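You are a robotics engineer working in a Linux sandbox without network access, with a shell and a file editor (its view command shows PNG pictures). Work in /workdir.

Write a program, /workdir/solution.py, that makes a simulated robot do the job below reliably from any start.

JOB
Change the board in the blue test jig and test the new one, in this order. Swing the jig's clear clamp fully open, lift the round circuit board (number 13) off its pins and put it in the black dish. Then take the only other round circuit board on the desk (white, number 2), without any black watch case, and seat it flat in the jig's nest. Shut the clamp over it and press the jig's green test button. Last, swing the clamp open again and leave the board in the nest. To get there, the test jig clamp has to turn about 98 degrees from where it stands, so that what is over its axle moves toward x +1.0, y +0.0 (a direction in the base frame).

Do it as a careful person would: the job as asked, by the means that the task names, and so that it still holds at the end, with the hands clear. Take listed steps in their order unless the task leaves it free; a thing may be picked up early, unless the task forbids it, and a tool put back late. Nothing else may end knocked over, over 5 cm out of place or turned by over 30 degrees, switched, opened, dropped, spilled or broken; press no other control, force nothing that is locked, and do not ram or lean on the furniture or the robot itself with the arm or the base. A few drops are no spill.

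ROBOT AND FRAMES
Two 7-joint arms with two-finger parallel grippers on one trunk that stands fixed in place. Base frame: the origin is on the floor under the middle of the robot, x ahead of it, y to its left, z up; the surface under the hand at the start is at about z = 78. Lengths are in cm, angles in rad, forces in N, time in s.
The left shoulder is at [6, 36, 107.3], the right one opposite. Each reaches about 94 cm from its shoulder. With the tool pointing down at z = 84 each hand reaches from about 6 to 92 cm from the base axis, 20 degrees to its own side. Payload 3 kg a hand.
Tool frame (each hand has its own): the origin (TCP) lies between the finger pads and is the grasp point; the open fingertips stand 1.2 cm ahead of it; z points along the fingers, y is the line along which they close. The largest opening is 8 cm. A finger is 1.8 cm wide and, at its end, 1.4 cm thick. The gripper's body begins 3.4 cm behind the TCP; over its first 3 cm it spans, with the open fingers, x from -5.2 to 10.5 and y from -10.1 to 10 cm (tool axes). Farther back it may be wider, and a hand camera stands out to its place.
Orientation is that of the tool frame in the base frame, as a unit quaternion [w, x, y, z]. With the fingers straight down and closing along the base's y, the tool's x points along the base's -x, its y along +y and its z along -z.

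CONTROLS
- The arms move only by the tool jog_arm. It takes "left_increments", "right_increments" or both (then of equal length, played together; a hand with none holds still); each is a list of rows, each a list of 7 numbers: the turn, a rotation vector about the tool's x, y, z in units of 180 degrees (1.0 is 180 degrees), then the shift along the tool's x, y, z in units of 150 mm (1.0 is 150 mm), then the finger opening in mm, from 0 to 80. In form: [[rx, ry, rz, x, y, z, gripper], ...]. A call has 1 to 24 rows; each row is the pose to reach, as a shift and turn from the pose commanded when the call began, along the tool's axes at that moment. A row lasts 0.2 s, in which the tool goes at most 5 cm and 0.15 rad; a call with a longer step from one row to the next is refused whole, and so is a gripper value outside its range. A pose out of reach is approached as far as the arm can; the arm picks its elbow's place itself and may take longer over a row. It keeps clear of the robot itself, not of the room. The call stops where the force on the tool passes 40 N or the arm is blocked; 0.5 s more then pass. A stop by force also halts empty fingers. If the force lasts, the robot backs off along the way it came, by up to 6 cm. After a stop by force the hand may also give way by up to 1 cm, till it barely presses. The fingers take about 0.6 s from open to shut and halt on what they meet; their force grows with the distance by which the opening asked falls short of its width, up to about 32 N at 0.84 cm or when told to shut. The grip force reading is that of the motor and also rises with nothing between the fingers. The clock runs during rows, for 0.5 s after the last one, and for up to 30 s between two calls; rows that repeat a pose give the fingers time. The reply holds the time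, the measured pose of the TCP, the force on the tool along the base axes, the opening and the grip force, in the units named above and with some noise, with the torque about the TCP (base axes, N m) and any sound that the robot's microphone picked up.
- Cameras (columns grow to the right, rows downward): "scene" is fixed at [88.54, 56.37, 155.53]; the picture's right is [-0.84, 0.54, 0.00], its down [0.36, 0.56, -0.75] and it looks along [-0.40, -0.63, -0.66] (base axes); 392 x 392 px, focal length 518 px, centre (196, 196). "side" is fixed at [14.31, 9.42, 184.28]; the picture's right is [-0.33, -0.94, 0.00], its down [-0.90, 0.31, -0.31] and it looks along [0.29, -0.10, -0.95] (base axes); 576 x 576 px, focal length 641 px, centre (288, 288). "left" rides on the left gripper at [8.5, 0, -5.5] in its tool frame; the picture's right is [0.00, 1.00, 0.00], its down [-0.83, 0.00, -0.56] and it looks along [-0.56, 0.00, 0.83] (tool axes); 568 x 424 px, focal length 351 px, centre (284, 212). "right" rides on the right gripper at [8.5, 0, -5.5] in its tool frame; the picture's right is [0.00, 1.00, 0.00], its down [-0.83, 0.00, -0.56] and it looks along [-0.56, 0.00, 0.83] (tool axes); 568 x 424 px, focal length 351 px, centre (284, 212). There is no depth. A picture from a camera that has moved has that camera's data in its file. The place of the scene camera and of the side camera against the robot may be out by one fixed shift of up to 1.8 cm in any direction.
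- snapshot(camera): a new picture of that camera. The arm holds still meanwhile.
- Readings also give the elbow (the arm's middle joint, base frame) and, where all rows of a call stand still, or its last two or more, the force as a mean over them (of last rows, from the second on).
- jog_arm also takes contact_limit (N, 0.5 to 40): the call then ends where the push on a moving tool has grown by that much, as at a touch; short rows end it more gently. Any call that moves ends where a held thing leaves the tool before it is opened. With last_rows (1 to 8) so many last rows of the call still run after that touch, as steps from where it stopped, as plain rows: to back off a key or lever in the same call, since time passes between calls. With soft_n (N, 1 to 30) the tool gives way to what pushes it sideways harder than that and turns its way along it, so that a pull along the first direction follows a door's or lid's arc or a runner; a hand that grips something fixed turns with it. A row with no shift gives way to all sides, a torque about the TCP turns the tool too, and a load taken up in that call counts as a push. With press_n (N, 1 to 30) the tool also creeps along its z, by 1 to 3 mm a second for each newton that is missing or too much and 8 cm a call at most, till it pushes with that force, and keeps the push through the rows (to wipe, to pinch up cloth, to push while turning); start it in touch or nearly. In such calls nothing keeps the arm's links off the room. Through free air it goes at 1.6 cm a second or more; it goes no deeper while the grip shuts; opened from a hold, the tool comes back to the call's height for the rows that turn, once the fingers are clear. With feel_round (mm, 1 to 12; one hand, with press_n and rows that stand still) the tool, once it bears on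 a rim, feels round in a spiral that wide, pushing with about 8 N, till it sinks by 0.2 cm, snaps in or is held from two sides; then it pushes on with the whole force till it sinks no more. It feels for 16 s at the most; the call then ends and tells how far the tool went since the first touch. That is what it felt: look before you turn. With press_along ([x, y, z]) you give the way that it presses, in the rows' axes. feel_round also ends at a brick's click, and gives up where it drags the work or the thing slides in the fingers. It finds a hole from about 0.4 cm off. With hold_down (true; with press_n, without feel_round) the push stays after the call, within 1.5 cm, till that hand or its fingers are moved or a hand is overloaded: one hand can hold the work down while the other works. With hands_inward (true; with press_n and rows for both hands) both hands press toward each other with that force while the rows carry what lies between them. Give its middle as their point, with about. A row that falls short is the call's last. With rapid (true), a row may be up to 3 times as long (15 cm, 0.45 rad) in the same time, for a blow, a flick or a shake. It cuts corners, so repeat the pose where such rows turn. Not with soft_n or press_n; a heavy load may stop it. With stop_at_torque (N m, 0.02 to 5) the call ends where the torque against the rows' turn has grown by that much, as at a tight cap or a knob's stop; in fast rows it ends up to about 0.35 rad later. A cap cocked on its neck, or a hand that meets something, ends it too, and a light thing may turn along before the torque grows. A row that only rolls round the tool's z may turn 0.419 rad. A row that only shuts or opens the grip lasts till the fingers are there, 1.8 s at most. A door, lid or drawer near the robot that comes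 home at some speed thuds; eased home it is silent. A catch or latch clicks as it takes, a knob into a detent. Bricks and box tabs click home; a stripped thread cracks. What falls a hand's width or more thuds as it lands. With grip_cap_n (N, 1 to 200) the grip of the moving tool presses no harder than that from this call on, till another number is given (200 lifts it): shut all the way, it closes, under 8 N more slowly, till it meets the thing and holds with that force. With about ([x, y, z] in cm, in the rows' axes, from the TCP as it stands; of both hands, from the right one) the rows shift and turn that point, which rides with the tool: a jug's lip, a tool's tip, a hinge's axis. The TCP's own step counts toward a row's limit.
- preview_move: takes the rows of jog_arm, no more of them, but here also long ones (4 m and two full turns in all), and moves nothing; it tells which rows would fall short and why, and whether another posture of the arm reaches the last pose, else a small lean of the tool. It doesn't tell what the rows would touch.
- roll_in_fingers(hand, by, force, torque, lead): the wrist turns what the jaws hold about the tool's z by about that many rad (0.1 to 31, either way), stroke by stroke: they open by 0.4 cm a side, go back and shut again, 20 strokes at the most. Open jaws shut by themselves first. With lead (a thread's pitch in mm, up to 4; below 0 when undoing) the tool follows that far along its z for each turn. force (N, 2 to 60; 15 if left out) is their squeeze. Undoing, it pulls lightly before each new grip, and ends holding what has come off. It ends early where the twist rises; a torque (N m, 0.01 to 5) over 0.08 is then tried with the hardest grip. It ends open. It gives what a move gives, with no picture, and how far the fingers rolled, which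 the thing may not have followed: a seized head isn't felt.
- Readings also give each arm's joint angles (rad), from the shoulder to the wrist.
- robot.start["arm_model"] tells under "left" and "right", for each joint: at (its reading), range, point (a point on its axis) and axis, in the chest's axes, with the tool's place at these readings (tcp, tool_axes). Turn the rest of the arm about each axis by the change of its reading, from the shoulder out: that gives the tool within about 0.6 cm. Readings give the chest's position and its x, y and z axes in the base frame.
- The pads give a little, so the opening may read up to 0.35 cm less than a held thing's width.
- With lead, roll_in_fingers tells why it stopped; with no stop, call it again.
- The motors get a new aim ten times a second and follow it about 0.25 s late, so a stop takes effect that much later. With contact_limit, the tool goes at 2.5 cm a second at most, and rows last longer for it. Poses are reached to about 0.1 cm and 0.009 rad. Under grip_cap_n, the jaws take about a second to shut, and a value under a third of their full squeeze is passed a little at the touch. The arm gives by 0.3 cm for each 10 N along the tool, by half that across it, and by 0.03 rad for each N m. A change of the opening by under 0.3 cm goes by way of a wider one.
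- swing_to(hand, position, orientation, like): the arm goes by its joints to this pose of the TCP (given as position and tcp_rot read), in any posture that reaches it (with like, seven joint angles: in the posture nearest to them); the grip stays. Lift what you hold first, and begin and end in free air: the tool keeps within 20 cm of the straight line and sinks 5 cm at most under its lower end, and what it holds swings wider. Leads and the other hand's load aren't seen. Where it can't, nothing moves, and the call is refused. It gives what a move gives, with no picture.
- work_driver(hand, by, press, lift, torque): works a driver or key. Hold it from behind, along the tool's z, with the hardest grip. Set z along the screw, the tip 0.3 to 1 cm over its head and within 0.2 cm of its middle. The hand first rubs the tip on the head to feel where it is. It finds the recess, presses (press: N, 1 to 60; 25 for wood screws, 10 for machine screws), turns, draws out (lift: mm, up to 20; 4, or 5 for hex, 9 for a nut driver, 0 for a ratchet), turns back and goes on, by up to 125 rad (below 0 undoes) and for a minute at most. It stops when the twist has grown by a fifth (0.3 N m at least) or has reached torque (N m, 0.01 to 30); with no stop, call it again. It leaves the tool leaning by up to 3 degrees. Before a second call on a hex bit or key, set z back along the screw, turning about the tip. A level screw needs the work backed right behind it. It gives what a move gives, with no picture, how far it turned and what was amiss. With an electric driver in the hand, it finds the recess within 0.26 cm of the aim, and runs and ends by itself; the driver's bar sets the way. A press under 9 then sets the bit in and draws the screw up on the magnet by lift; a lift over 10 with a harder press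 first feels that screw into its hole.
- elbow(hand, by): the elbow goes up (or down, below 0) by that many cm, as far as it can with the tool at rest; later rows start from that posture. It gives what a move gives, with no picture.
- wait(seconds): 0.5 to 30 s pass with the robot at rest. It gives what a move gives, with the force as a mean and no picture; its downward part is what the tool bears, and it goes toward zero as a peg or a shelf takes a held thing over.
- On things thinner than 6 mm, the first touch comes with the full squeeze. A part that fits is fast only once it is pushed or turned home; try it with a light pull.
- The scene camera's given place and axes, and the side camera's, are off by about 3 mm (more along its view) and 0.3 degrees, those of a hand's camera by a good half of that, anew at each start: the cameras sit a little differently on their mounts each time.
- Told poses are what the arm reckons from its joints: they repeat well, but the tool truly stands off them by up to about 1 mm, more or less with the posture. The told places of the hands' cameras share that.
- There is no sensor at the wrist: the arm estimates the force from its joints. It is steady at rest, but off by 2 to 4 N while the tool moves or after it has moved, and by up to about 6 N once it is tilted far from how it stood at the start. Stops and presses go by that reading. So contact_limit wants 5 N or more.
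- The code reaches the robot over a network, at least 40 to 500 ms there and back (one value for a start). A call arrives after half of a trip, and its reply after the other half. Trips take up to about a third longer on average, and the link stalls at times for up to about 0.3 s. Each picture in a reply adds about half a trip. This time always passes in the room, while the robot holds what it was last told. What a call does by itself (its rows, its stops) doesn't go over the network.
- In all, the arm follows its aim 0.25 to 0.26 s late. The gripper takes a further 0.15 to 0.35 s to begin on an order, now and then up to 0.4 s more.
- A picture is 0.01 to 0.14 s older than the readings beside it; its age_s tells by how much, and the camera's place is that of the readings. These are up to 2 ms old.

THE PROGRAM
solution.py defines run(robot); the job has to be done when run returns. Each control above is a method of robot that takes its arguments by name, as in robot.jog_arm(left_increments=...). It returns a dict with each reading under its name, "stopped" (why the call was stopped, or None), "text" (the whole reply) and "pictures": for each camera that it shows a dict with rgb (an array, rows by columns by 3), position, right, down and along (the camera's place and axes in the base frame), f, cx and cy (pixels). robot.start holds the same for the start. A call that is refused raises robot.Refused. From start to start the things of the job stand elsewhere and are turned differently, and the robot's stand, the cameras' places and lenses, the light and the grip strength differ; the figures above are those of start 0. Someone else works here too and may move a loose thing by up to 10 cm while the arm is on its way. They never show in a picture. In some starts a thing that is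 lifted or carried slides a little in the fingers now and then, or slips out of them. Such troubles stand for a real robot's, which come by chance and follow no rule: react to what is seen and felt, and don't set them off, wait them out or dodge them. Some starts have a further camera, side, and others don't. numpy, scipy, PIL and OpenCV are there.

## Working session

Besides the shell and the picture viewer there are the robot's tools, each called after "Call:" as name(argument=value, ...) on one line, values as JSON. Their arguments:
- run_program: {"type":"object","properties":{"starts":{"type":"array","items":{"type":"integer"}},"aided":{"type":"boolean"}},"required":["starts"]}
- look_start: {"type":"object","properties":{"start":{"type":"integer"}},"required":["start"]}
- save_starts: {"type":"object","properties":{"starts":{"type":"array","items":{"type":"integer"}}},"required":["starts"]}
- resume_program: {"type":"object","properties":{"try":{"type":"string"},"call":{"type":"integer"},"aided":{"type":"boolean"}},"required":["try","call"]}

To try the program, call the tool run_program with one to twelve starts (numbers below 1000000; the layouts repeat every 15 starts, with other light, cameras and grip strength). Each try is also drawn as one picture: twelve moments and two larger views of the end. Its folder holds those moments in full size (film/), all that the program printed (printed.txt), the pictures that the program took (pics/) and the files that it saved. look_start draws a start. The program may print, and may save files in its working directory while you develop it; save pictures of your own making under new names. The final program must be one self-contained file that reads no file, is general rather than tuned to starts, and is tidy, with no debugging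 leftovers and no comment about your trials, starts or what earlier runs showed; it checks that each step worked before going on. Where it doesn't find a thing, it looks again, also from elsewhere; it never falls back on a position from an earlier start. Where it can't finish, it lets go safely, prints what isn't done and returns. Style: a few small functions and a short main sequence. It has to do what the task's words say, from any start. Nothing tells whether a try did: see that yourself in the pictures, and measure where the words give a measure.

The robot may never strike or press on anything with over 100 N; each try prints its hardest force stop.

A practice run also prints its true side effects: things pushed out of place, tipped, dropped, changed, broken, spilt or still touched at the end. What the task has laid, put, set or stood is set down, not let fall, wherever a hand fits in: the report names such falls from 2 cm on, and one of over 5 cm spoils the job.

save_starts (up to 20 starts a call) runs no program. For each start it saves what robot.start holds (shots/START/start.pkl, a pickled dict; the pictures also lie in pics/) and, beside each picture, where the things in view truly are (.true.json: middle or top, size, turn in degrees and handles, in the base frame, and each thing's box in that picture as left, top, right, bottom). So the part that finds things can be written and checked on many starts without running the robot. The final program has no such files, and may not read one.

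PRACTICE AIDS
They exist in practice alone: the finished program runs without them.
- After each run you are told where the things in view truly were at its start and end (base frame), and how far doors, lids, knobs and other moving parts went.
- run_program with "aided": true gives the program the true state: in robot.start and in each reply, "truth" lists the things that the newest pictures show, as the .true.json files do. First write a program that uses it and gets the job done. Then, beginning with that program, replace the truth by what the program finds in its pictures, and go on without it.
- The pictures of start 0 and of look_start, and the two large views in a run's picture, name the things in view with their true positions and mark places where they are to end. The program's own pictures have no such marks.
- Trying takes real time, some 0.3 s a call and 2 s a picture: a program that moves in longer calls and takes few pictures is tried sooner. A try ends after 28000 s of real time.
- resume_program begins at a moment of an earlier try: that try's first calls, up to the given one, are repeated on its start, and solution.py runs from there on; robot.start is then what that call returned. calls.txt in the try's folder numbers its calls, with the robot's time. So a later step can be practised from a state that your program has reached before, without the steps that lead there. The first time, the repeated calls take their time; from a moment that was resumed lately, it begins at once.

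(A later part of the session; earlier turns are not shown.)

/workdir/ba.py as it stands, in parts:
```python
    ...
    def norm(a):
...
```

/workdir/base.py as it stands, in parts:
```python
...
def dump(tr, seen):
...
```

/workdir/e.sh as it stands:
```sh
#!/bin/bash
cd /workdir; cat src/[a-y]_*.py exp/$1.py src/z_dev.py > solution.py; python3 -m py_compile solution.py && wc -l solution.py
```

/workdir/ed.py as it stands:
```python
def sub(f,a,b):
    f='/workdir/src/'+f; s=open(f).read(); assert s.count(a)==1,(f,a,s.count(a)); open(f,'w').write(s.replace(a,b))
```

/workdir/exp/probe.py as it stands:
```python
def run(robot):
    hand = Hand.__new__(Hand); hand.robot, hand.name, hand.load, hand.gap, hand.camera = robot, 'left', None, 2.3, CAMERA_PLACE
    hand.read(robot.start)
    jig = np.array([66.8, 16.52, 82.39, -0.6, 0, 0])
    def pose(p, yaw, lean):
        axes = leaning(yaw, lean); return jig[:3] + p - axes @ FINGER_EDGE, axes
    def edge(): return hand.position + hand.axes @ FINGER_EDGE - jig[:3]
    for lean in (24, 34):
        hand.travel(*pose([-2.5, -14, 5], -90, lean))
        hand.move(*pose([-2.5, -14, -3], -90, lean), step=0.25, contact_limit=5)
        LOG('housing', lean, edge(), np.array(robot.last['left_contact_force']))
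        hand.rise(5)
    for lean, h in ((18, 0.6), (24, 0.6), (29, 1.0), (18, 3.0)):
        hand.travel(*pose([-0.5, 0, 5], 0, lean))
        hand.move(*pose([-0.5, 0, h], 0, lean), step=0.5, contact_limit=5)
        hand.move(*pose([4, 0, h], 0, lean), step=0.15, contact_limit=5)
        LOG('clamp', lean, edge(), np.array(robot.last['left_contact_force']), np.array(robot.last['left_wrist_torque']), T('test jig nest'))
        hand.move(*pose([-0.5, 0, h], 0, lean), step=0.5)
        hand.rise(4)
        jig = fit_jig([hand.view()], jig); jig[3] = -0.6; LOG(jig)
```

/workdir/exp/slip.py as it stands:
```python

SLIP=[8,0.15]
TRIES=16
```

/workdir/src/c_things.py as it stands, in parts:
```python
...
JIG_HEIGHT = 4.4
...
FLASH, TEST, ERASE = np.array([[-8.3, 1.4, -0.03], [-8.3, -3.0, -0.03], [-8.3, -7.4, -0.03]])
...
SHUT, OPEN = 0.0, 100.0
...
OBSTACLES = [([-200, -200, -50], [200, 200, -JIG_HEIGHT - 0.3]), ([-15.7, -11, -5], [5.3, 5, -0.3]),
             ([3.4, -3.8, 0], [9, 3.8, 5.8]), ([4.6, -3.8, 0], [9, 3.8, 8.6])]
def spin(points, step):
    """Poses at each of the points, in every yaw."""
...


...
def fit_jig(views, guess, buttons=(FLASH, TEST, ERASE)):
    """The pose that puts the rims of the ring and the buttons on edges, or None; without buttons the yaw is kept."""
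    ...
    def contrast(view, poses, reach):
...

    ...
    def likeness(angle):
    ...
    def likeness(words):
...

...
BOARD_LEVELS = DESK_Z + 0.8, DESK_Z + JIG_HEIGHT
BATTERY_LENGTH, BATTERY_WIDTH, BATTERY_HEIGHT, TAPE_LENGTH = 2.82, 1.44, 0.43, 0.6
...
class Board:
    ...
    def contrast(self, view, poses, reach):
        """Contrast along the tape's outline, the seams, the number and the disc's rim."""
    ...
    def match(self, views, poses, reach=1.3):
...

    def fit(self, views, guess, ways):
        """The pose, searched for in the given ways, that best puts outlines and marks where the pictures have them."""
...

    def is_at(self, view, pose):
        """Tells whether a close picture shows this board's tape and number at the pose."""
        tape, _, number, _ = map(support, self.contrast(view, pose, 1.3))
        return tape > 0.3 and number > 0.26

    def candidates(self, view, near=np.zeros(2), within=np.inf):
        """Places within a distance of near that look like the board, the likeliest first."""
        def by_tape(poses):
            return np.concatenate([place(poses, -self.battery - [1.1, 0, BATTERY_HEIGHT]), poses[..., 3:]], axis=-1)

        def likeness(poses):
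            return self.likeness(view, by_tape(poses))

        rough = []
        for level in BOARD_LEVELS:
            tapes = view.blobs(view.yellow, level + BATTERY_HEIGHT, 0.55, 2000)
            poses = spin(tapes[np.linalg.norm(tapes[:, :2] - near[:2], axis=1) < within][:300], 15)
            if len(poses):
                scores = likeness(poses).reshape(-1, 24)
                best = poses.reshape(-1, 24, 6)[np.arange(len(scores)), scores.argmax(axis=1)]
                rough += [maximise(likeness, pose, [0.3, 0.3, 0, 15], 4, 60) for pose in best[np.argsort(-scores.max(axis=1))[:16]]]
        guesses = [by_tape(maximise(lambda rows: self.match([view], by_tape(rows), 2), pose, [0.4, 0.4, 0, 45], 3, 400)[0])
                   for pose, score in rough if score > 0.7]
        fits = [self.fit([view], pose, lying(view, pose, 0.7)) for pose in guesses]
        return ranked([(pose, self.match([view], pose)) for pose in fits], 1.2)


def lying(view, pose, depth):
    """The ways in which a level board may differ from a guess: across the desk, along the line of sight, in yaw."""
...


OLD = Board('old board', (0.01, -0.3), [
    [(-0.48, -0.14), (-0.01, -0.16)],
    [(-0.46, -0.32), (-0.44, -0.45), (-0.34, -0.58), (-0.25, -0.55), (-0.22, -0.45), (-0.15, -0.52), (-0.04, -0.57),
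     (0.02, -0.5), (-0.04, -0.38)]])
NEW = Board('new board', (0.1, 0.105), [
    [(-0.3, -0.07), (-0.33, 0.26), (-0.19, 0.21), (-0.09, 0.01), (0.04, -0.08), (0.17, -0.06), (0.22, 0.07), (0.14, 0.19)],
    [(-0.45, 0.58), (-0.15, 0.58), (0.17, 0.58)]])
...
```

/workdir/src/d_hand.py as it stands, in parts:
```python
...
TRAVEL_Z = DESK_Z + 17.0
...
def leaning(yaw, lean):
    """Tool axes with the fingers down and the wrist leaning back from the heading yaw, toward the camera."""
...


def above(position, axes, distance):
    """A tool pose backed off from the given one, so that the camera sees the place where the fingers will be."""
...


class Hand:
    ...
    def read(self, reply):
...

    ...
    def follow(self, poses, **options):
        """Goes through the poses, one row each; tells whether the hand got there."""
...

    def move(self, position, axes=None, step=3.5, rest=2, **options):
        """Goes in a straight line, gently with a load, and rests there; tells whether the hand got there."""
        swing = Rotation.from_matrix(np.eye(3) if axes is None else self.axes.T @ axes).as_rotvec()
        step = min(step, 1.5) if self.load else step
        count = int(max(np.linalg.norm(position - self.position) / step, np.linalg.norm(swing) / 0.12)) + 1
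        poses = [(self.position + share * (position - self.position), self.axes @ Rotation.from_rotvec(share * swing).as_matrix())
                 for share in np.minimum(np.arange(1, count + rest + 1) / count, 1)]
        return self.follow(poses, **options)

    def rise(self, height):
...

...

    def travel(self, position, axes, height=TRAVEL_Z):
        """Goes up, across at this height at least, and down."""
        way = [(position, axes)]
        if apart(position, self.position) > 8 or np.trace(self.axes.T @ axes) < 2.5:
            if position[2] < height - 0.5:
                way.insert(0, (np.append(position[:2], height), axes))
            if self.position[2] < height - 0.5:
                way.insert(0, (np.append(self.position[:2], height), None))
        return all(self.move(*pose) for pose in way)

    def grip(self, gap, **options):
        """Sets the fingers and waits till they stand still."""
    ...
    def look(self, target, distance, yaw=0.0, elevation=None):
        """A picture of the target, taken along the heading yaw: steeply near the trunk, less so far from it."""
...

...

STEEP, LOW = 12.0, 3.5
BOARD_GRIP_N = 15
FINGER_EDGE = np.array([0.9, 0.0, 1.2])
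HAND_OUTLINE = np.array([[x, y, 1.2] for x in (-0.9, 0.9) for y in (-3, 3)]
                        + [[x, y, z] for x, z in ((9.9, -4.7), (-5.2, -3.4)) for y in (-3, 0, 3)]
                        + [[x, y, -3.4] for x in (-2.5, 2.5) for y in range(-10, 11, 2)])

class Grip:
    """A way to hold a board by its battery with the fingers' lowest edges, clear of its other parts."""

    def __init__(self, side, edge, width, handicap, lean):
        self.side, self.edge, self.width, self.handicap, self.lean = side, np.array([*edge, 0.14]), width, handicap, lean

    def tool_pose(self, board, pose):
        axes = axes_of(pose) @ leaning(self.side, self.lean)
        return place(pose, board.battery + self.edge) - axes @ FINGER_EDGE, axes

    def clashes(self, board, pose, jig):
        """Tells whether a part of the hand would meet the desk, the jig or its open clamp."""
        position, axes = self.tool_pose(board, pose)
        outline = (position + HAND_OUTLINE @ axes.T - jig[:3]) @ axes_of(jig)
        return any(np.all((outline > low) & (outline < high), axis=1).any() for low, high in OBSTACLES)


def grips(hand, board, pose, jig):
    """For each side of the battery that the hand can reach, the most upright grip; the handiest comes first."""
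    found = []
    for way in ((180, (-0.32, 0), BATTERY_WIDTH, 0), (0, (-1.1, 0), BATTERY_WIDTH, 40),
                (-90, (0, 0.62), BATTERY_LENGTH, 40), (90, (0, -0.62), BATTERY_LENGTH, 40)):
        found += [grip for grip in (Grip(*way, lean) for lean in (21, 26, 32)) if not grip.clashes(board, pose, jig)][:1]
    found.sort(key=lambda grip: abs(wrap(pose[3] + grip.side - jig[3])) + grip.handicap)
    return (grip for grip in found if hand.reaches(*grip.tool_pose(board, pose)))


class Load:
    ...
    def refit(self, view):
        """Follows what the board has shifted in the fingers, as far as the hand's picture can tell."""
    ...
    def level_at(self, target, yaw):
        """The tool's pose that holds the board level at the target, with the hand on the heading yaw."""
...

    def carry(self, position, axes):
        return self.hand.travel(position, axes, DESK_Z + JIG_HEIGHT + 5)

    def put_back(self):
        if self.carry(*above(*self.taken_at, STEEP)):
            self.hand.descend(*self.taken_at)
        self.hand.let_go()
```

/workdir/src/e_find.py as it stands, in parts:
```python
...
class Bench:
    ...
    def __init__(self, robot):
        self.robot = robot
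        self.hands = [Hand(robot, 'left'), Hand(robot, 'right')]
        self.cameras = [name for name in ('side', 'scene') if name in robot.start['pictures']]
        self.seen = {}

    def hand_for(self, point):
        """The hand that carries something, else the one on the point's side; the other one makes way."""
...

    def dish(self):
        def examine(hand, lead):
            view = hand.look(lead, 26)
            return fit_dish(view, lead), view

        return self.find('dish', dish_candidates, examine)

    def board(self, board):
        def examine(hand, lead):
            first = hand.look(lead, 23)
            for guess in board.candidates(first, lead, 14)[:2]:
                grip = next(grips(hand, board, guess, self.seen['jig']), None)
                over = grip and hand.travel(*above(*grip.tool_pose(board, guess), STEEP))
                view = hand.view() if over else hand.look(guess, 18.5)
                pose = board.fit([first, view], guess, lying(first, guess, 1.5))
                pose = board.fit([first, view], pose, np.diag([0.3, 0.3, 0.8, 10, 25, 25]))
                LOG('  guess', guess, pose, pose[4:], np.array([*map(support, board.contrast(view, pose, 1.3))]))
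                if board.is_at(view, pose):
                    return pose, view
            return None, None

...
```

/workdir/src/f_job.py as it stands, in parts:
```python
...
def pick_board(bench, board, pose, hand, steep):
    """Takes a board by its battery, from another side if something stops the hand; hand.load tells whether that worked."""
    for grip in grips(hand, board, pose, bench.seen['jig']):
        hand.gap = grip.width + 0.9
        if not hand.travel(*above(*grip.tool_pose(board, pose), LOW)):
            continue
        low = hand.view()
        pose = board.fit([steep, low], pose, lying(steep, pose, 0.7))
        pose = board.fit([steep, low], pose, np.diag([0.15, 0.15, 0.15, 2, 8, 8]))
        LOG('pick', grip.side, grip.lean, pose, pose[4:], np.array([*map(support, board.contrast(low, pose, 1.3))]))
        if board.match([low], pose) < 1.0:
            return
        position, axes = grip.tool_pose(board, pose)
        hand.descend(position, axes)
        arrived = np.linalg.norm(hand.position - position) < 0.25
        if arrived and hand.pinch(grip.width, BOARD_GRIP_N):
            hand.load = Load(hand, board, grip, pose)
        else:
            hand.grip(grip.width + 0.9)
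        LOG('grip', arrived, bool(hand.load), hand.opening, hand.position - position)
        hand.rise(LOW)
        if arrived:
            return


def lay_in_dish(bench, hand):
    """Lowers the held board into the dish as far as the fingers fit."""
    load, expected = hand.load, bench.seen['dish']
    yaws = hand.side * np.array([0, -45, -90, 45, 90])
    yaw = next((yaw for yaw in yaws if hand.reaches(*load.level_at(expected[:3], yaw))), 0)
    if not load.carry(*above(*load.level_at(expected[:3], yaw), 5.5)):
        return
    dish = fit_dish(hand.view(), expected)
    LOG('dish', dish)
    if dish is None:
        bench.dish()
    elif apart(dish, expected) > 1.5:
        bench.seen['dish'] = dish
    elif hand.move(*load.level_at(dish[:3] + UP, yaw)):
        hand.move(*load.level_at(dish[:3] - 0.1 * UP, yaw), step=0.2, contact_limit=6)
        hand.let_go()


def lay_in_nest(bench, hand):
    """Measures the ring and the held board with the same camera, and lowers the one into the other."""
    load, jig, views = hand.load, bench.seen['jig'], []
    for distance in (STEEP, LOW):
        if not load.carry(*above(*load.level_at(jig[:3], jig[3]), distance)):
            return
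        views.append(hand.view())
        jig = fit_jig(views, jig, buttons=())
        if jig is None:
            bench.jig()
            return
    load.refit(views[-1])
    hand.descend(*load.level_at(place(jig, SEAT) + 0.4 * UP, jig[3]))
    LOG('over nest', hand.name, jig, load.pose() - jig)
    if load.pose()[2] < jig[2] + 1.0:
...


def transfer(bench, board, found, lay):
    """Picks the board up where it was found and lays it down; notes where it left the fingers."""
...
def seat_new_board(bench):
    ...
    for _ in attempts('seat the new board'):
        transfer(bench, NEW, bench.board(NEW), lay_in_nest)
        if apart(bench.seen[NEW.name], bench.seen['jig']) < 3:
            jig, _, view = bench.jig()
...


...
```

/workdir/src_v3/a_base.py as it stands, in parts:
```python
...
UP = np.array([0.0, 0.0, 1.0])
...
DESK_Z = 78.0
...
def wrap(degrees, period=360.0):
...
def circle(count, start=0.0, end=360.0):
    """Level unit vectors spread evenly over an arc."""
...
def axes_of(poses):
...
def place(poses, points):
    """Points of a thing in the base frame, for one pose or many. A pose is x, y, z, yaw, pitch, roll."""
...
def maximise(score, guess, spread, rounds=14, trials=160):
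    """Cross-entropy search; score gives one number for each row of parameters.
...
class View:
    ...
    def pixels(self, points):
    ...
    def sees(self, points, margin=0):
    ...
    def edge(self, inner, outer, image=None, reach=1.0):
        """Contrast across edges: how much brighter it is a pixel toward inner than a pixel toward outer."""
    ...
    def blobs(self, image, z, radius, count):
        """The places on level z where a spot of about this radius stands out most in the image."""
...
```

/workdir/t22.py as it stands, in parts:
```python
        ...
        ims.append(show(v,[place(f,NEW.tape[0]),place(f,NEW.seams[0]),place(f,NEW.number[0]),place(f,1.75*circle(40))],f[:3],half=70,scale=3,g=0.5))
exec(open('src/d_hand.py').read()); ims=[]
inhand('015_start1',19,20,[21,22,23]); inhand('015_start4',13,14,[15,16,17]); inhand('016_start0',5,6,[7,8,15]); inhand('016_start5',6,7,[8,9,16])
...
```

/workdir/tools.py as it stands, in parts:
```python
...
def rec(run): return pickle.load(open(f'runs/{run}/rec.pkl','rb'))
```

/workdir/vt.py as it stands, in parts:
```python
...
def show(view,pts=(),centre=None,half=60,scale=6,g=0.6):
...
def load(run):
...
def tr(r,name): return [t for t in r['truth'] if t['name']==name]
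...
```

```bash
cd /workdir && cat > t4.py <<'E'
from vt import *
import re,os,sys
rows=[]
for run in sorted(os.listdir('runs')):
    if int(run[:3])<23 or not os.path.exists(f'runs/{run}/rec.pkl') or run.startswith('026'): continue
    R=load(run); L=open(f'runs/{run}/log.txt').read().split('\n')
    for k,l in enumerate(L):
        if ' guess ' not in l: continue
        n=int(l[1:].split()[0])-1; A=[np.array(a.split(),float) for a in re.findall(r'\[([^]]*)\]',l)]
        p=np.r_[A[1],A[2] if len(A)==4 else [0,0]]
        name=next(re.search('find (old|new)',m).group(1) for m in L[k:] if re.search('find (old|new)',m))
        b=OLD if name=='old' else NEW; r=R[n]; v=r['v']
        B=tr(r,'circuit board'); d=[np.linalg.norm(np.array(t['centre'])-p[:3]) for t in B]
        lab='false'
        if d and min(d)<1.2:
            t=B[int(np.argmin(d))]; dy=abs(wrap(t['yaw']+(180 if name=='old' else 220)-p[3])); lab='true' if dy<10 and (len(B)<2 or int(np.argmin(d))==(name=='new')) else 'other'
        rows.append((lab,name,run,n,p,np.r_[[*map(support,b.contrast(v,p,1.3))],b.likeness(v,p[None])],np.linalg.norm(v.origin-p[:3])))
pickle.dump(rows,open('isat.pkl','wb'))
for name in('old','new'):
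  for lab in('true','other','false'):
    X=np.array([r[5] for r in rows if r[0]==lab and r[1]==name])
    if len(X): print(name,lab,len(X),'min',X.min(0),'q10',np.quantile(X,.1,axis=0),'max',X.max(0))
for r in rows:
    if (r[0]!='true' and r[5][0]>0.25 and r[5][2]>0.2) or (r[0]=='true' and (r[5][4]<1.2 or r[5][2]<0.3)): print(*r[:4],r[4][:4].round(1),r[5],round(r[6]))
E
python3 t4.py
```

```text
old true 40 min [0.48 0.08 0.22 0.4  1.36] q10 [0.5  0.2  0.29 0.49 1.4 ] max [0.68 0.75 0.57 1.18 1.8 ]
old other 15 min [0.42 0.05 0.02 0.38 1.61] q10 [0.44 0.05 0.02 0.41 1.62] max [0.57 0.24 0.32 0.87 1.74]
old false 6 min [  0.07   0.02   0.01   0.29 -12.12] q10 [ 0.07  0.03  0.02  0.3  -8.27] max [0.53 0.47 0.36 0.43 1.71]
new true 57 min [0.58 0.14 0.3  0.42 1.3 ] q10 [0.63 0.23 0.43 0.48 1.38] max [0.71 0.75 0.78 1.   1.72]
new other 33 min [0.36 0.05 0.07 0.98 1.7 ] q10 [0.37 0.09 0.08 1.05 1.71] max [0.46 0.17 0.17 1.18 1.79]
new false 43 min [  0.08   0.05   0.     0.16 -15.77] q10 [ 0.15  0.08  0.03  0.25 -3.49] max [0.57 0.61 0.56 0.46 1.61]
true old 023_start3 8 [66.8 16.4 82.2 89.7] [0.59 0.25 0.29 0.48 1.48] 19
true old 023_start3 13 [39.7 25.9 79.1 88.7] [0.6  0.35 0.28 1.01 1.78] 20
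true old 023_start5 13 [31.4 -3.6 79.2 89.8] [0.59 0.2  0.29 0.98 1.76] 20
true old 023_start6 8 [66.8 11.5 82.2 89.9] [0.61 0.31 0.29 0.48 1.4 ] 24
true old 024_start3 8 [66.8 16.5 82.  89.6] [0.6  0.19 0.22 0.4  1.46] 23
false old 024_start3 9 [ 75.6  11.4  79.9 -42.9] [ 0.53  0.12  0.22  0.35 -0.12] 30
true old 024_start3 23 [39.6 25.9 79.2 92. ] [0.59 0.21 0.29 1.03 1.77] 19
other old 025_start11 12 [64.5 14.4 82.1 75.9] [0.44 0.24 0.32 0.42 1.71] 20
other old 025_start11 15 [64.6 14.4 82.1 72.2] [0.47 0.19 0.31 0.38 1.74] 19
other old 025_start11 18 [64.6 14.3 82.  73.2] [0.45 0.19 0.31 0.4  1.69] 19
false old 025_start11 29 [64.9 14.3 81.6 71.5] [0.45 0.26 0.29 0.43 1.71] 20
other old 025_start11 32 [64.7 14.3 81.9 74.4] [0.45 0.23 0.31 0.43 1.72] 19
true old 027_start13 12 [62.   9.5 82.8 90.7] [0.61 0.23 0.29 0.69 1.72] 19
false new 027_start13 57 [ 80.8  37.9  77.4 134.7] [0.45 0.08 0.32 0.45 0.12] 20
false new 027_start13 66 [ 81.   37.9  77.4 133. ] [0.34 0.12 0.46 0.41 0.08] 20
false new 027_start13 69 [ 75.6  37.9  78.  -38.1] [0.26 0.07 0.3  0.46 1.61] 21
false new 027_start13 95 [ 80.9  38.   77.6 137.4] [ 0.35  0.16  0.44  0.35 -0.59] 19
false new 027_start13 121 [ 81.   38.3  77.2 156.3] [ 0.42  0.19  0.3   0.33 -0.88] 20
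false new 027_start13 150 [81.6  5.6 77.8 -4.4] [ 0.46  0.34  0.29  0.26 -0.4 ] 29
false new 027_start13 172 [ 80.9  37.9  77.4 135.3] [ 0.36  0.15  0.4   0.45 -0.07] 19
false new 027_start13 185 [ 56.3 -47.6  82.6 -19.8] [ 0.46  0.08  0.48  0.41 -2.89] 20
false new 027_start13 211 [ 80.8  37.9  77.5 134.7] [0.46 0.08 0.31 0.45 0.31] 20
false new 027_start13 243 [ 65.5 -21.5  77.   95.2] [ 0.29  0.51  0.22  0.37 -0.42] 22
```

```bash
cd /workdir && cat > t5.py <<'E'
from vt import *
import os,time
src=open('src/c_things.py').read()
FITS=[]
def ranked(fits,least):
    fits=list(fits); FITS[:]=fits
    return []
out=[]
for run in sorted(os.listdir('runs')):
    if int(run[:3])<23 or not os.path.exists(f'runs/{run}/rec.pkl') or run[:3] in('026','024'): continue
    R=load(run); seen=set()
    for n,r in enumerate(R):
        B=tr(r,'circuit board') if r['truth'] else []
        if len(B)!=2 or not (r['tag']=='examine<find<board' or (r['cam'] in('side','scene') and 'board<seat' in r['tag'].replace('board<seat_new_boar','board<seat'))): continue
        for t,b,off in zip(B,(OLD,NEW),(180,220)):
            p=np.r_[t['centre'],t['yaw']+off,0,0]-[0,0,.1,0,0,0]; v=r['v']; d=np.linalg.norm(v.origin-p[:3])
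            key=(b.name,r['cam'] in('side','scene') and r['cam'],*np.round(p[:2]/2),round(d/8))
            if t.get('tilt',0)>40 or not v.sees(p[:3],30) or key in seen or (r['cam'] in ('left','right') and d>36) or (r['cam'] in('side','scene') and b is OLD): continue
            seen.add(key)
            b.candidates(v,p,14 if d<50 else np.inf)
            rows=[(np.linalg.norm(v.pixels(f[:3])-v.pixels(p[:3]))*d/v.focal<0.8 and abs(wrap(f[3]-p[3]))<30,s,float(b.likeness(v,f))) for f,s in FITS]
            out.append((run,n,b.name,r['cam'],d,rows))
pickle.dump(out,open('cand.pkl','wb'))
E
timeout 560 python3 t5.py; cat > t6.py <<'E'
import pickle,numpy as np
out=pickle.load(open('cand.pkl','rb'))
for name,f in (('match',lambda s,l:s if s>1.2 else -9),('both',lambda s,l:s+l if s+l>2.2 else -9),('both.5',lambda s,l:s+.5*l if s+.5*l>1.6 else -9),('gate',lambda s,l:s if l>0.7 and s>1.0 else -9)):
    for far in(0,1):
        n=ok=first=nf=0;miss=[]
        for run,i,b,cam,d,rows in out:
            if (d>50)!=far: continue
            n+=1; sc=[(f(s,l),t) for t,s,l in rows if f(s,l)>-9]; sc.sort(reverse=True)
            ok+=any(t for _,t in sc); first+=bool(sc and sc[0][1]); nf+=sum(not t for _,t in sc)
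            if not(sc and sc[0][1]): miss.append(f'{run[1:3]}/{run[9:]}#{i}{b[0]}{d:.0f}')
        print(name,'far' if far else 'near',n,'found',ok,'first',first,'false',nf,*miss)
E
python3 t6.py
```

```text
match near 59 found 0 first 0 false 0 23/3#7o23 23/3#12o28 23/3#16n27 23/3#22n27 23/5#7o23 23/5#12o28 23/5#16o23 23/5#18n25 23/5#24n27 23/6#7o23 23/6#14o28 23/6#18n26 23/6#24n27 23/7#7o23 23/7#12o27 23/7#18n26 23/7#24n27 25/10#8o23 25/11#7o23 25/11#11o28 25/11#14o22 25/11#21o18 25/8#7o23 25/8#8o18 25/8#12o28 25/8#16n26 25/9#7o23 25/9#8o18 25/9#11o31 25/9#16o28 25/9#20n25 27/10#8o23 27/10#15n26 27/10#31n34 27/12#7o23 27/12#11o28 27/12#15o28 27/12#28o28 27/12#33o28 27/12#37o28 27/12#39n25 27/12#42n34 27/12#46n23 27/12#85n34 27/12#86n26 27/12#96n33 27/12#104n23 27/12#129n27 27/13#7o23 27/13#11o27 27/13#15o25 27/13#23o31 27/13#27o31 27/13#32o28 27/13#36n27 27/13#39n35 27/13#42n24 27/13#48n34 27/13#54o25
match far 20 found 0 first 0 false 0 23/3#14n140 23/3#15n84 23/5#14n138 23/5#15n92 23/6#16n123 23/6#17n104 23/7#14n131 23/7#15n102 25/8#14n121 25/8#15n98 25/9#18n115 25/9#19n90 27/12#35n157 27/12#36n100 27/12#87n157 27/12#88n97 27/12#98n155 27/12#99n96 27/13#34n112 27/13#35n90
both near 59 found 0 first 0 false 0 23/3#7o23 23/3#12o28 23/3#16n27 23/3#22n27 23/5#7o23 23/5#12o28 23/5#16o23 23/5#18n25 23/5#24n27 23/6#7o23 23/6#14o28 23/6#18n26 23/6#24n27 23/7#7o23 23/7#12o27 23/7#18n26 23/7#24n27 25/10#8o23 25/11#7o23 25/11#11o28 25/11#14o22 25/11#21o18 25/8#7o23 25/8#8o18 25/8#12o28 25/8#16n26 25/9#7o23 25/9#8o18 25/9#11o31 25/9#16o28 25/9#20n25 27/10#8o23 27/10#15n26 27/10#31n34 27/12#7o23 27/12#11o28 27/12#15o28 27/12#28o28 27/12#33o28 27/12#37o28 27/12#39n25 27/12#42n34 27/12#46n23 27/12#85n34 27/12#86n26 27/12#96n33 27/12#104n23 27/12#129n27 27/13#7o23 27/13#11o27 27/13#15o25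 27/13#23o31 27/13#27o31 27/13#32o28 27/13#36n27 27/13#39n35 27/13#42n24 27/13#48n34 27/13#54o25
both far 20 found 0 first 0 false 0 23/3#14n140 23/3#15n84 23/5#14n138 23/5#15n92 23/6#16n123 23/6#17n104 23/7#14n131 23/7#15n102 25/8#14n121 25/8#15n98 25/9#18n115 25/9#19n90 27/12#35n157 27/12#36n100 27/12#87n157 27/12#88n97 27/12#98n155 27/12#99n96 27/13#34n112 27/13#35n90
both.5 near 59 found 0 first 0 false 0 23/3#7o23 23/3#12o28 23/3#16n27 23/3#22n27 23/5#7o23 23/5#12o28 23/5#16o23 23/5#18n25 23/5#24n27 23/6#7o23 23/6#14o28 23/6#18n26 23/6#24n27 23/7#7o23 23/7#12o27 23/7#18n26 23/7#24n27 25/10#8o23 25/11#7o23 25/11#11o28 25/11#14o22 25/11#21o18 25/8#7o23 25/8#8o18 25/8#12o28 25/8#16n26 25/9#7o23 25/9#8o18 25/9#11o31 25/9#16o28 25/9#20n25 27/10#8o23 27/10#15n26 27/10#31n34 27/12#7o23 27/12#11o28 27/12#15o28 27/12#28o28 27/12#33o28 27/12#37o28 27/12#39n25 27/12#42n34 27/12#46n23 27/12#85n34 27/12#86n26 27/12#96n33 27/12#104n23 27/12#129n27 27/13#7o23 27/13#11o27 27/13#15o25 27/13#23o31 27/13#27o31 27/13#32o28 27/13#36n27 27/13#39n35 27/13#42n24 27/13#48n34 27/13#54o25
both.5 far 20 found 0 first 0 false 0 23/3#14n140 23/3#15n84 23/5#14n138 23/5#15n92 23/6#16n123 23/6#17n104 23/7#14n131 23/7#15n102 25/8#14n121 25/8#15n98 25/9#18n115 25/9#19n90 27/12#35n157 27/12#36n100 27/12#87n157 27/12#88n97 27/12#98n155 27/12#99n96 27/13#34n112 27/13#35n90
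gate near 59 found 0 first 0 false 0 23/3#7o23 23/3#12o28 23/3#16n27 23/3#22n27 23/5#7o23 23/5#12o28 23/5#16o23 23/5#18n25 23/5#24n27 23/6#7o23 23/6#14o28 23/6#18n26 23/6#24n27 23/7#7o23 23/7#12o27 23/7#18n26 23/7#24n27 25/10#8o23 25/11#7o23 25/11#11o28 25/11#14o22 25/11#21o18 25/8#7o23 25/8#8o18 25/8#12o28 25/8#16n26 25/9#7o23 25/9#8o18 25/9#11o31 25/9#16o28 25/9#20n25 27/10#8o23 27/10#15n26 27/10#31n34 27/12#7o23 27/12#11o28 27/12#15o28 27/12#28o28 27/12#33o28 27/12#37o28 27/12#39n25 27/12#42n34 27/12#46n23 27/12#85n34 27/12#86n26 27/12#96n33 27/12#104n23 27/12#129n27 27/13#7o23 27/13#11o27 27/13#15o25 27/13#23o31 27/13#27o31 27/13#32o28 27/13#36n27 27/13#39n35 27/13#42n24 27/13#48n34 27/13#54o25
gate far 20 found 0 first 0 false 0 23/3#14n140 23/3#15n84 23/5#14n138 23/5#15n92 23/6#16n123 23/6#17n104 23/7#14n131 23/7#15n102 25/8#14n121 25/8#15n98 25/9#18n115 25/9#19n90 27/12#35n157 27/12#36n100 27/12#87n157 27/12#88n97 27/12#98n155 27/12#99n96 27/13#34n112 27/13#35n90
```

```bash
cd /workdir && sed -i 's/^out=\[\]/import vt; vt.ranked=ranked\nout=[]/' t5.py && sed -i 's/,\*miss)/,*miss[:10])/' t6.py && timeout 560 python3 t5.py; python3 t6.py
```

```text
match near 59 found 56 first 56 false 120 27/12#85n34 27/12#96n33 27/12#104n23
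match far 20 found 9 first 5 false 54 23/3#14n140 23/3#15n84 23/5#14n138 23/6#17n104 23/7#14n131 23/7#15n102 25/8#14n121 25/9#19n90 27/12#35n157 27/12#36n100
both near 59 found 56 first 56 false 45 27/12#85n34 27/12#96n33 27/12#104n23
both far 20 found 9 first 5 false 95 23/3#14n140 23/5#14n138 23/6#16n123 23/6#17n104 23/7#14n131 23/7#15n102 25/8#14n121 25/9#19n90 27/12#35n157 27/12#36n100
both.5 near 59 found 56 first 56 false 72 27/12#85n34 27/12#96n33 27/12#104n23
both.5 far 20 found 9 first 6 false 79 23/3#14n140 23/5#14n138 23/6#17n104 23/7#14n131 23/7#15n102 25/8#14n121 25/9#19n90 27/12#35n157 27/12#36n100 27/12#87n157
gate near 59 found 56 first 56 false 118 27/12#85n34 27/12#96n33 27/12#104n23
gate far 20 found 8 first 5 false 89 23/3#14n140 23/3#15n84 23/5#14n138 23/6#17n104 23/7#14n131 23/7#15n102 25/8#14n121 25/9#19n90 27/12#35n157 27/12#36n100
```

```bash
cd /workdir && cat > t1.py <<'E'
from vt import *
R=load('027_start12'); self=NEW; ims=[]
def by_tape(poses): return np.concatenate([place(poses, -self.battery - [1.1, 0, BATTERY_HEIGHT]), poses[..., 3:]], axis=-1)
for i in (85,96,104):
    view=R[i]['v']; t=tr(R[i],'circuit board')[-1]; p=np.r_[t['centre'],t['yaw']+220,0,0]-[0,0,.1,0,0,0]
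    ims.append(show(view,[],p[:3],half=40,scale=5))
    tp=place(p,self.battery+[1.1,0,.43]); near=p
    likeness=lambda poses: self.likeness(view, by_tape(poses))
    for level in BOARD_LEVELS[:1]:
        tapes = view.blobs(view.yellow, level + BATTERY_HEIGHT, 0.55, 2000)
        tapes=tapes[np.linalg.norm(tapes[:, :2] - near[:2], axis=1) < 14]
        d=np.linalg.norm(view.pixels(tapes)-view.pixels(tp),axis=1); k=np.argmin(d)
        poses=spin(tapes[:300],15); scores = likeness(poses).reshape(-1, 24)
        print(i,'blob rank',k,len(tapes),'px',d[k].round(1),'like',scores[k].max().round(2),'rank',(scores.max(1)>scores[k].max()).sum(),'yaw',poses.reshape(-1,24,6)[k,scores[k].argmax(),3],wrap(p[3]))
        pose,s=maximise(likeness,poses.reshape(-1,24,6)[k,scores[k].argmax()],[0.3,0.3,0,15],4,60); print('  ',by_tape(pose),s)
        g,s=maximise(lambda rows: self.match([view], by_tape(rows), 2), pose, [0.4, 0.4, 0, 45], 3, 400); g=by_tape(g); print('  ',g,s)
        f=self.fit([view],g,lying(view,g,.7)); print('  ',f,self.match([view],f),p)
cv2.imwrite('o.png',np.uint8(np.hstack(ims))[...,::-1])
E
python3 t1.py
```

```text
85 blob rank 8 143 px 0.4 like 1.5 rank 0 yaw 75.0 -109.0
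   [74.25 -5.38 78.8  71.1   0.    0.  ] 1.5338223
   [74.33 -5.44 78.8  63.75  0.    0.  ] 0.9286305
   [73.87 -5.19 80.08 65.48  0.    0.  ] 0.81003654 [ 75.3  -3.2  78.4 251.    0.    0. ]
96 blob rank 12 135 px 1.7 like 1.52 rank 0 yaw 75.0 -104.0
   [71.97 -0.02 78.8  78.67  0.    0.  ] 1.5275295
   [71.93  0.08 78.8  70.86  0.    0.  ] 0.91801
   [71.8   0.06 79.05 71.41  0.    0.  ] 0.7994049 [ 72.7   2.3  78.3 256.    0.    0. ]
104 blob rank 16 143 px 1.5 like 1.47 rank 0 yaw 75.0 -104.0
   [71.98 -0.09 78.8  74.46  0.    0.  ] 1.4880708
   [71.8   0.02 78.8  67.42  0.    0.  ] 0.87920654
   [71.54  0.05 79.36 67.59  0.    0.  ] 0.7652942 [ 72.7   2.3  78.3 256.    0.    0. ]
```

```bash
cd /workdir && python3 - <<'E'
import sys; sys.path.insert(0,'/workdir')
from ed import sub
sub('c_things.py','''        guesses = [by_tape(maximise(lambda rows: self.match([view], by_tape(rows), 2), pose, [0.4, 0.4, 0, 45], 3, 400)[0])
                   for pose, score in rough if score > 0.7]
        fits = [self.fit([view], pose, lying(view, pose, 0.7)) for pose in guesses]
        return ranked([(pose, self.match([view], pose)) for pose in fits], 1.2)
''','''        fits = [self.fit([view], pose, lying(view, pose, 0.7)) for pose in (aligned(pose) for pose, score in rough if score > 0.7)]
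        return ranked([(pose, self.match([view], pose) + self.likeness(view, pose) / 2) for pose in fits], 1.6)
''')
sub('c_things.py','''        rough = []
''','''        def aligned(pose):
            ways = [maximise(lambda rows: self.match([view], by_tape(rows), 2), pose + [0, 0, 0, yaw, 0, 0], [0.4, 0.4, 0, 45], 3, 400)
                    for yaw in (0, 180)]
            return by_tape(max(ways, key=lambda way: way[1])[0])

        rough = []
''')
sub('c_things.py','number > 0.26','number > 0.22')
sub('e_find.py','if board.is_at(view, pose):','if board.is_at(view, pose) and board.likeness(view, pose) > 0.9:')
sub('e_find.py','first = hand.look(lead, 23)','first = hand.look(np.append(lead[:2], min(lead[2], DESK_Z + 3.5)), 23)')
E
sed -i 's/out.append((run,n,b.name/rows=[(a,s-l\/2,l) for a,s,l in rows]; out.append((run,n,b.name/' t5.py;  timeout 570 python3 t5.py; python3 t6.py | grep -F "both.5"
```

```text
both.5 near 59 found 59 first 59 false 49
both.5 far 20 found 9 first 6 false 68 23/3#14n140 23/5#14n138 23/6#17n104 23/7#14n131 23/7#15n102 25/8#14n121 25/9#19n90 27/12#35n157 27/12#36n100 27/12#87n157
```

```bash
cd /workdir && python3 - <<'E'
import sys; sys.path.insert(0,'/workdir')
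from ed import sub
sub('d_hand.py','''    def move(self, position, axes=None, step=3.5, rest=2, **options):
        """Goes in a straight line, gently with a load, and rests there; tells whether the hand got there."""
        swing = Rotation.from_matrix(np.eye(3) if axes is None else self.axes.T @ axes).as_rotvec()
        step = min(step, 1.5) if self.load else step
        count = int(max(np.linalg.norm(position - self.position) / step, np.linalg.norm(swing) / 0.12)) + 1
        poses = [(self.position + share * (position - self.position), self.axes @ Rotation.from_rotvec(share * swing).as_matrix())
                 for share in np.minimum(np.arange(1, count + rest + 1) / count, 1)]
        return self.follow(poses, **options)
''','''    def path(self, position, axes, step):
        """Poses along the straight line to this one."""
        swing = Rotation.from_matrix(self.axes.T @ axes).as_rotvec()
        count = int(max(np.linalg.norm(position - self.position) / step, np.linalg.norm(swing) / 0.12)) + 1
        return [(self.position + share * (position - self.position), self.axes @ Rotation.from_rotvec(share * swing).as_matrix())
                for share in np.arange(1, count + 1) / count]

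    def move(self, position, axes=None, step=3.5, rest=2, **options):
        """Goes in a straight line, gently with a load, and rests there; tells whether the hand got there."""
        poses = self.path(position, self.axes if axes is None else axes, min(step, 1.5) if self.load else step)
        return self.follow(poses + poses[-1:] * rest, **options)
''')
sub('d_hand.py','''    def travel(self, position, axes, height=TRAVEL_Z):
        """Goes up, across at this height at least, and down."""''','''    def travel(self, position, axes):
        """Goes up, across above the things on the desk, and down."""''')
sub('d_hand.py','''            if position[2] < height - 0.5:
                way.insert(0, (np.append(position[:2], height), axes))
            if self.position[2] < height - 0.5:
                way.insert(0, (np.append(self.position[:2], height), None))
''','''            if position[2] < TRAVEL_Z - 0.5:
                way.insert(0, (np.append(position[:2], TRAVEL_Z), axes))
            if self.position[2] < TRAVEL_Z - 0.5:
                way.insert(0, (np.append(self.position[:2], TRAVEL_Z), None))
''')
sub('d_hand.py','''
    def clashes(self, board, pose, jig):
        """Tells whether a part of the hand would meet the desk, the jig or its open clamp."""
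        position, axes = self.tool_pose(board, pose)
        outline = (position + HAND_OUTLINE @ axes.T - jig[:3]) @ axes_of(jig)
        return any(np.all((outline > low) & (outline < high), axis=1).any() for low, high in OBSTACLES)
''','')
sub('d_hand.py','''class Grip:
''','''def clashes(position, axes, jig):
    """Tells whether a part of a hand at this pose would meet the desk, the jig or its open clamp."""
    outline = (position + HAND_OUTLINE @ axes.T - jig[:3]) @ axes_of(jig)
    return any(np.all((outline > low) & (outline < high), axis=1).any() for low, high in OBSTACLES)


class Grip:
''')
sub('d_hand.py','''        found += [grip for grip in (Grip(*way, lean) for lean in (21, 26, 32)) if not grip.clashes(board, pose, jig)][:1]
''','''        leans = [Grip(*way, lean) for lean in (LEAN, LEAN + 5, LEAN + 11)]
        found += [grip for grip in leans if not clashes(*grip.tool_pose(board, pose), jig)][:1]
''')
sub('d_hand.py','''STEEP, LOW = 12.0, 3.5
''','''STEEP, LOW = 12.0, 3.5
LEAN = 21
CARRY_Z = DESK_Z + JIG_HEIGHT + 2.6
''')
sub('d_hand.py','''    def carry(self, position, axes):
        return self.hand.travel(position, axes, DESK_Z + JIG_HEIGHT + 5)

    def put_back(self):
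        if self.carry(*above(*self.taken_at, STEEP)):
''','''    def carry(self, position, axes, jig):
        """Goes just over the jig's height, so that a board that slips has not far to fall; higher only round the clamp."""
        hand = self.hand
        if self.pose()[2] < CARRY_Z - 0.3 and not hand.rise(CARRY_Z - self.pose()[2]):
            return False
        blocked = any(clashes(*pose, jig) for pose in hand.path(position, axes, 1.0))
        return (hand.travel if blocked else hand.move)(position, axes)

    def put_back(self):
        if self.hand.travel(*above(*self.taken_at, LOW)):
''')
sub('f_job.py','''        hand.rise(LOW)
        if arrived:''','''        hand.rise(2.6)
        if arrived:''')
sub('f_job.py','''*above(*load.level_at(expected[:3], yaw), 5.5)):''','''*above(*load.level_at(expected[:3], yaw), 4.0), bench.seen['jig']):''')
sub('f_job.py','''    load, jig, views = hand.load, bench.seen['jig'], []
    for distance in (STEEP, LOW):
        if not load.carry(*above(*load.level_at(jig[:3], jig[3]), distance)):
            return
        views.append(hand.view())
        jig = fit_jig(views, jig, buttons=())
        if jig is None:
            bench.jig()
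            return
    load.refit(views[-1])
''','''    load, jig = hand.load, bench.seen['jig']
    if not load.carry(*above(*load.level_at(jig[:3], jig[3]), LOW), jig):
        return
    low = hand.view()
    jig = fit_jig([low, bench.nest_view], jig, buttons=())
    if jig is None:
        bench.jig()
        bench.view_nest(hand)
        return
    load.refit(low)
''')
sub('f_job.py','''        transfer(bench, NEW, bench.board(NEW), lay_in_nest)
''','''        found = bench.board(NEW)
        bench.view_nest(found[1])
        transfer(bench, NEW, found, lay_in_nest)
''')
sub('e_find.py','''    def dish(self):''','''    def view_nest(self, hand):
        """Keeps a picture of the nest, taken along the way on which this hand brings a board down."""
        jig = self.seen['jig']
        hand.travel(*above(jig[:3] + 1.6 * UP, leaning(jig[3], LEAN), STEEP))
        self.nest_view = hand.view()

    def dish(self):''')
sub('e_find.py','''        self.seen = {}
''','''        self.seen = {}
        self.nest_view = None
''')
E
./b.sh; cat > t1.py <<'E'
from vt import *
import os
for run in sorted(os.listdir('runs')):
    if run[:3] not in ('023','025','027') : continue
    R=load(run); idx=[i for i,r in enumerate(R) if r['tag'].startswith('lay_in_nest')]
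    o=[]
    for a,b in zip(idx,idx[1:]):
        if b!=a+1 or R[a]['P'][2]<R[b]['P'][2]+3: continue
        t=tr(R[b],'test jig nest')[0]; j=np.r_[t['top'],t['yaw']+90,0,0]+[0,0,.4,0,0,0]
        st,low=R[a]['v'],R[b]['v']; f=fit_jig([st,low],j,())
        def c(view,pose):
            n=circle(60); return np.mean(view.edge(place(pose,n*2.37),place(pose,n*2.39),view.value,1.5)*view.sees(place(pose,n*2.38),2)>8)
        g=fit_jig([low,st],j,())
        o.append('%.2f/%.2f/%.2f'%(c(st,f),c(low,f),max(c(low,f+[dx,dy,0,0,0,0]) for dx,dy in((.5,0),(-.5,0),(0,.5),(0,-.5),(2,0),(-2,1))))+('!' if g is None else ''))
    print(run,*o)
E
python3 t1.py
```

```text
943 solution.py
023_start3 0.97/1.00/0.22 0.98/1.00/0.25 0.98/1.00/0.25 0.98/1.00/0.23 0.98/1.00/0.23 0.98/1.00/0.25
023_start5 0.97/0.98/0.23 0.97/1.00/0.18
023_start6 0.97/0.98/0.22 0.97/1.00/0.23
023_start7 0.97/1.00/0.23 0.97/1.00/0.20 0.97/1.00/0.20 0.97/0.98/0.20 0.97/1.00/0.20
025_start10
025_start11
025_start8 0.97/0.98/0.17
025_start9 0.97/0.98/0.20
027_start10
027_start12 0.97/0.98/0.22 0.98/0.90/0.20
027_start13
```

```bash
cd /workdir && printf '\nSLIP=[7,0.09]\nTRIES=12\n' > exp/slip.py && ./e.sh slip && cat > lg.sh <<'E'
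#!/bin/bash
# short log
for d in "$@"; do echo "== $d"; grep -vE "find jig|refit|find dish.*\] *$|over nest|it sank|  guess| dish \[|clamp .* (READY|LID OPEN)|grip True True|heard| pick |as much as was|test READY|test TEST| nest \[" runs/$d/log.txt | python3 -c "
import sys,re
p=None
for l in sys.stdin:
    m=re.match(r'(#\d+) t=\d+ find (old|new) board \[[^]]*\] (None|\[[^]]*\]) \[(.*)\]',l)
    if m:
        T=re.findall(r'\(\[([^]]*)\], ([^,]*), (\d+)',m[4]); t=T[min(m[2]=='new',len(T)-1)] if T else ''
        l='%s %s %s true %s'%(m[1],m[2],m[3][:20],' '.join(t).replace(',',''))
    l=re.sub(r'STOP stopped in row|\(left hand\)|\(right hand\)|; the commanded.*|out of reach, approached as far as the arm can| \[\(\[.*','',l.strip())
    k=l.split(None,2)[-1]
    if k!=p: print(l[:120])
    p=k
" | tr '\n' '|' | cut -c1-3000; echo; done
E
```

```text
946 solution.py
```

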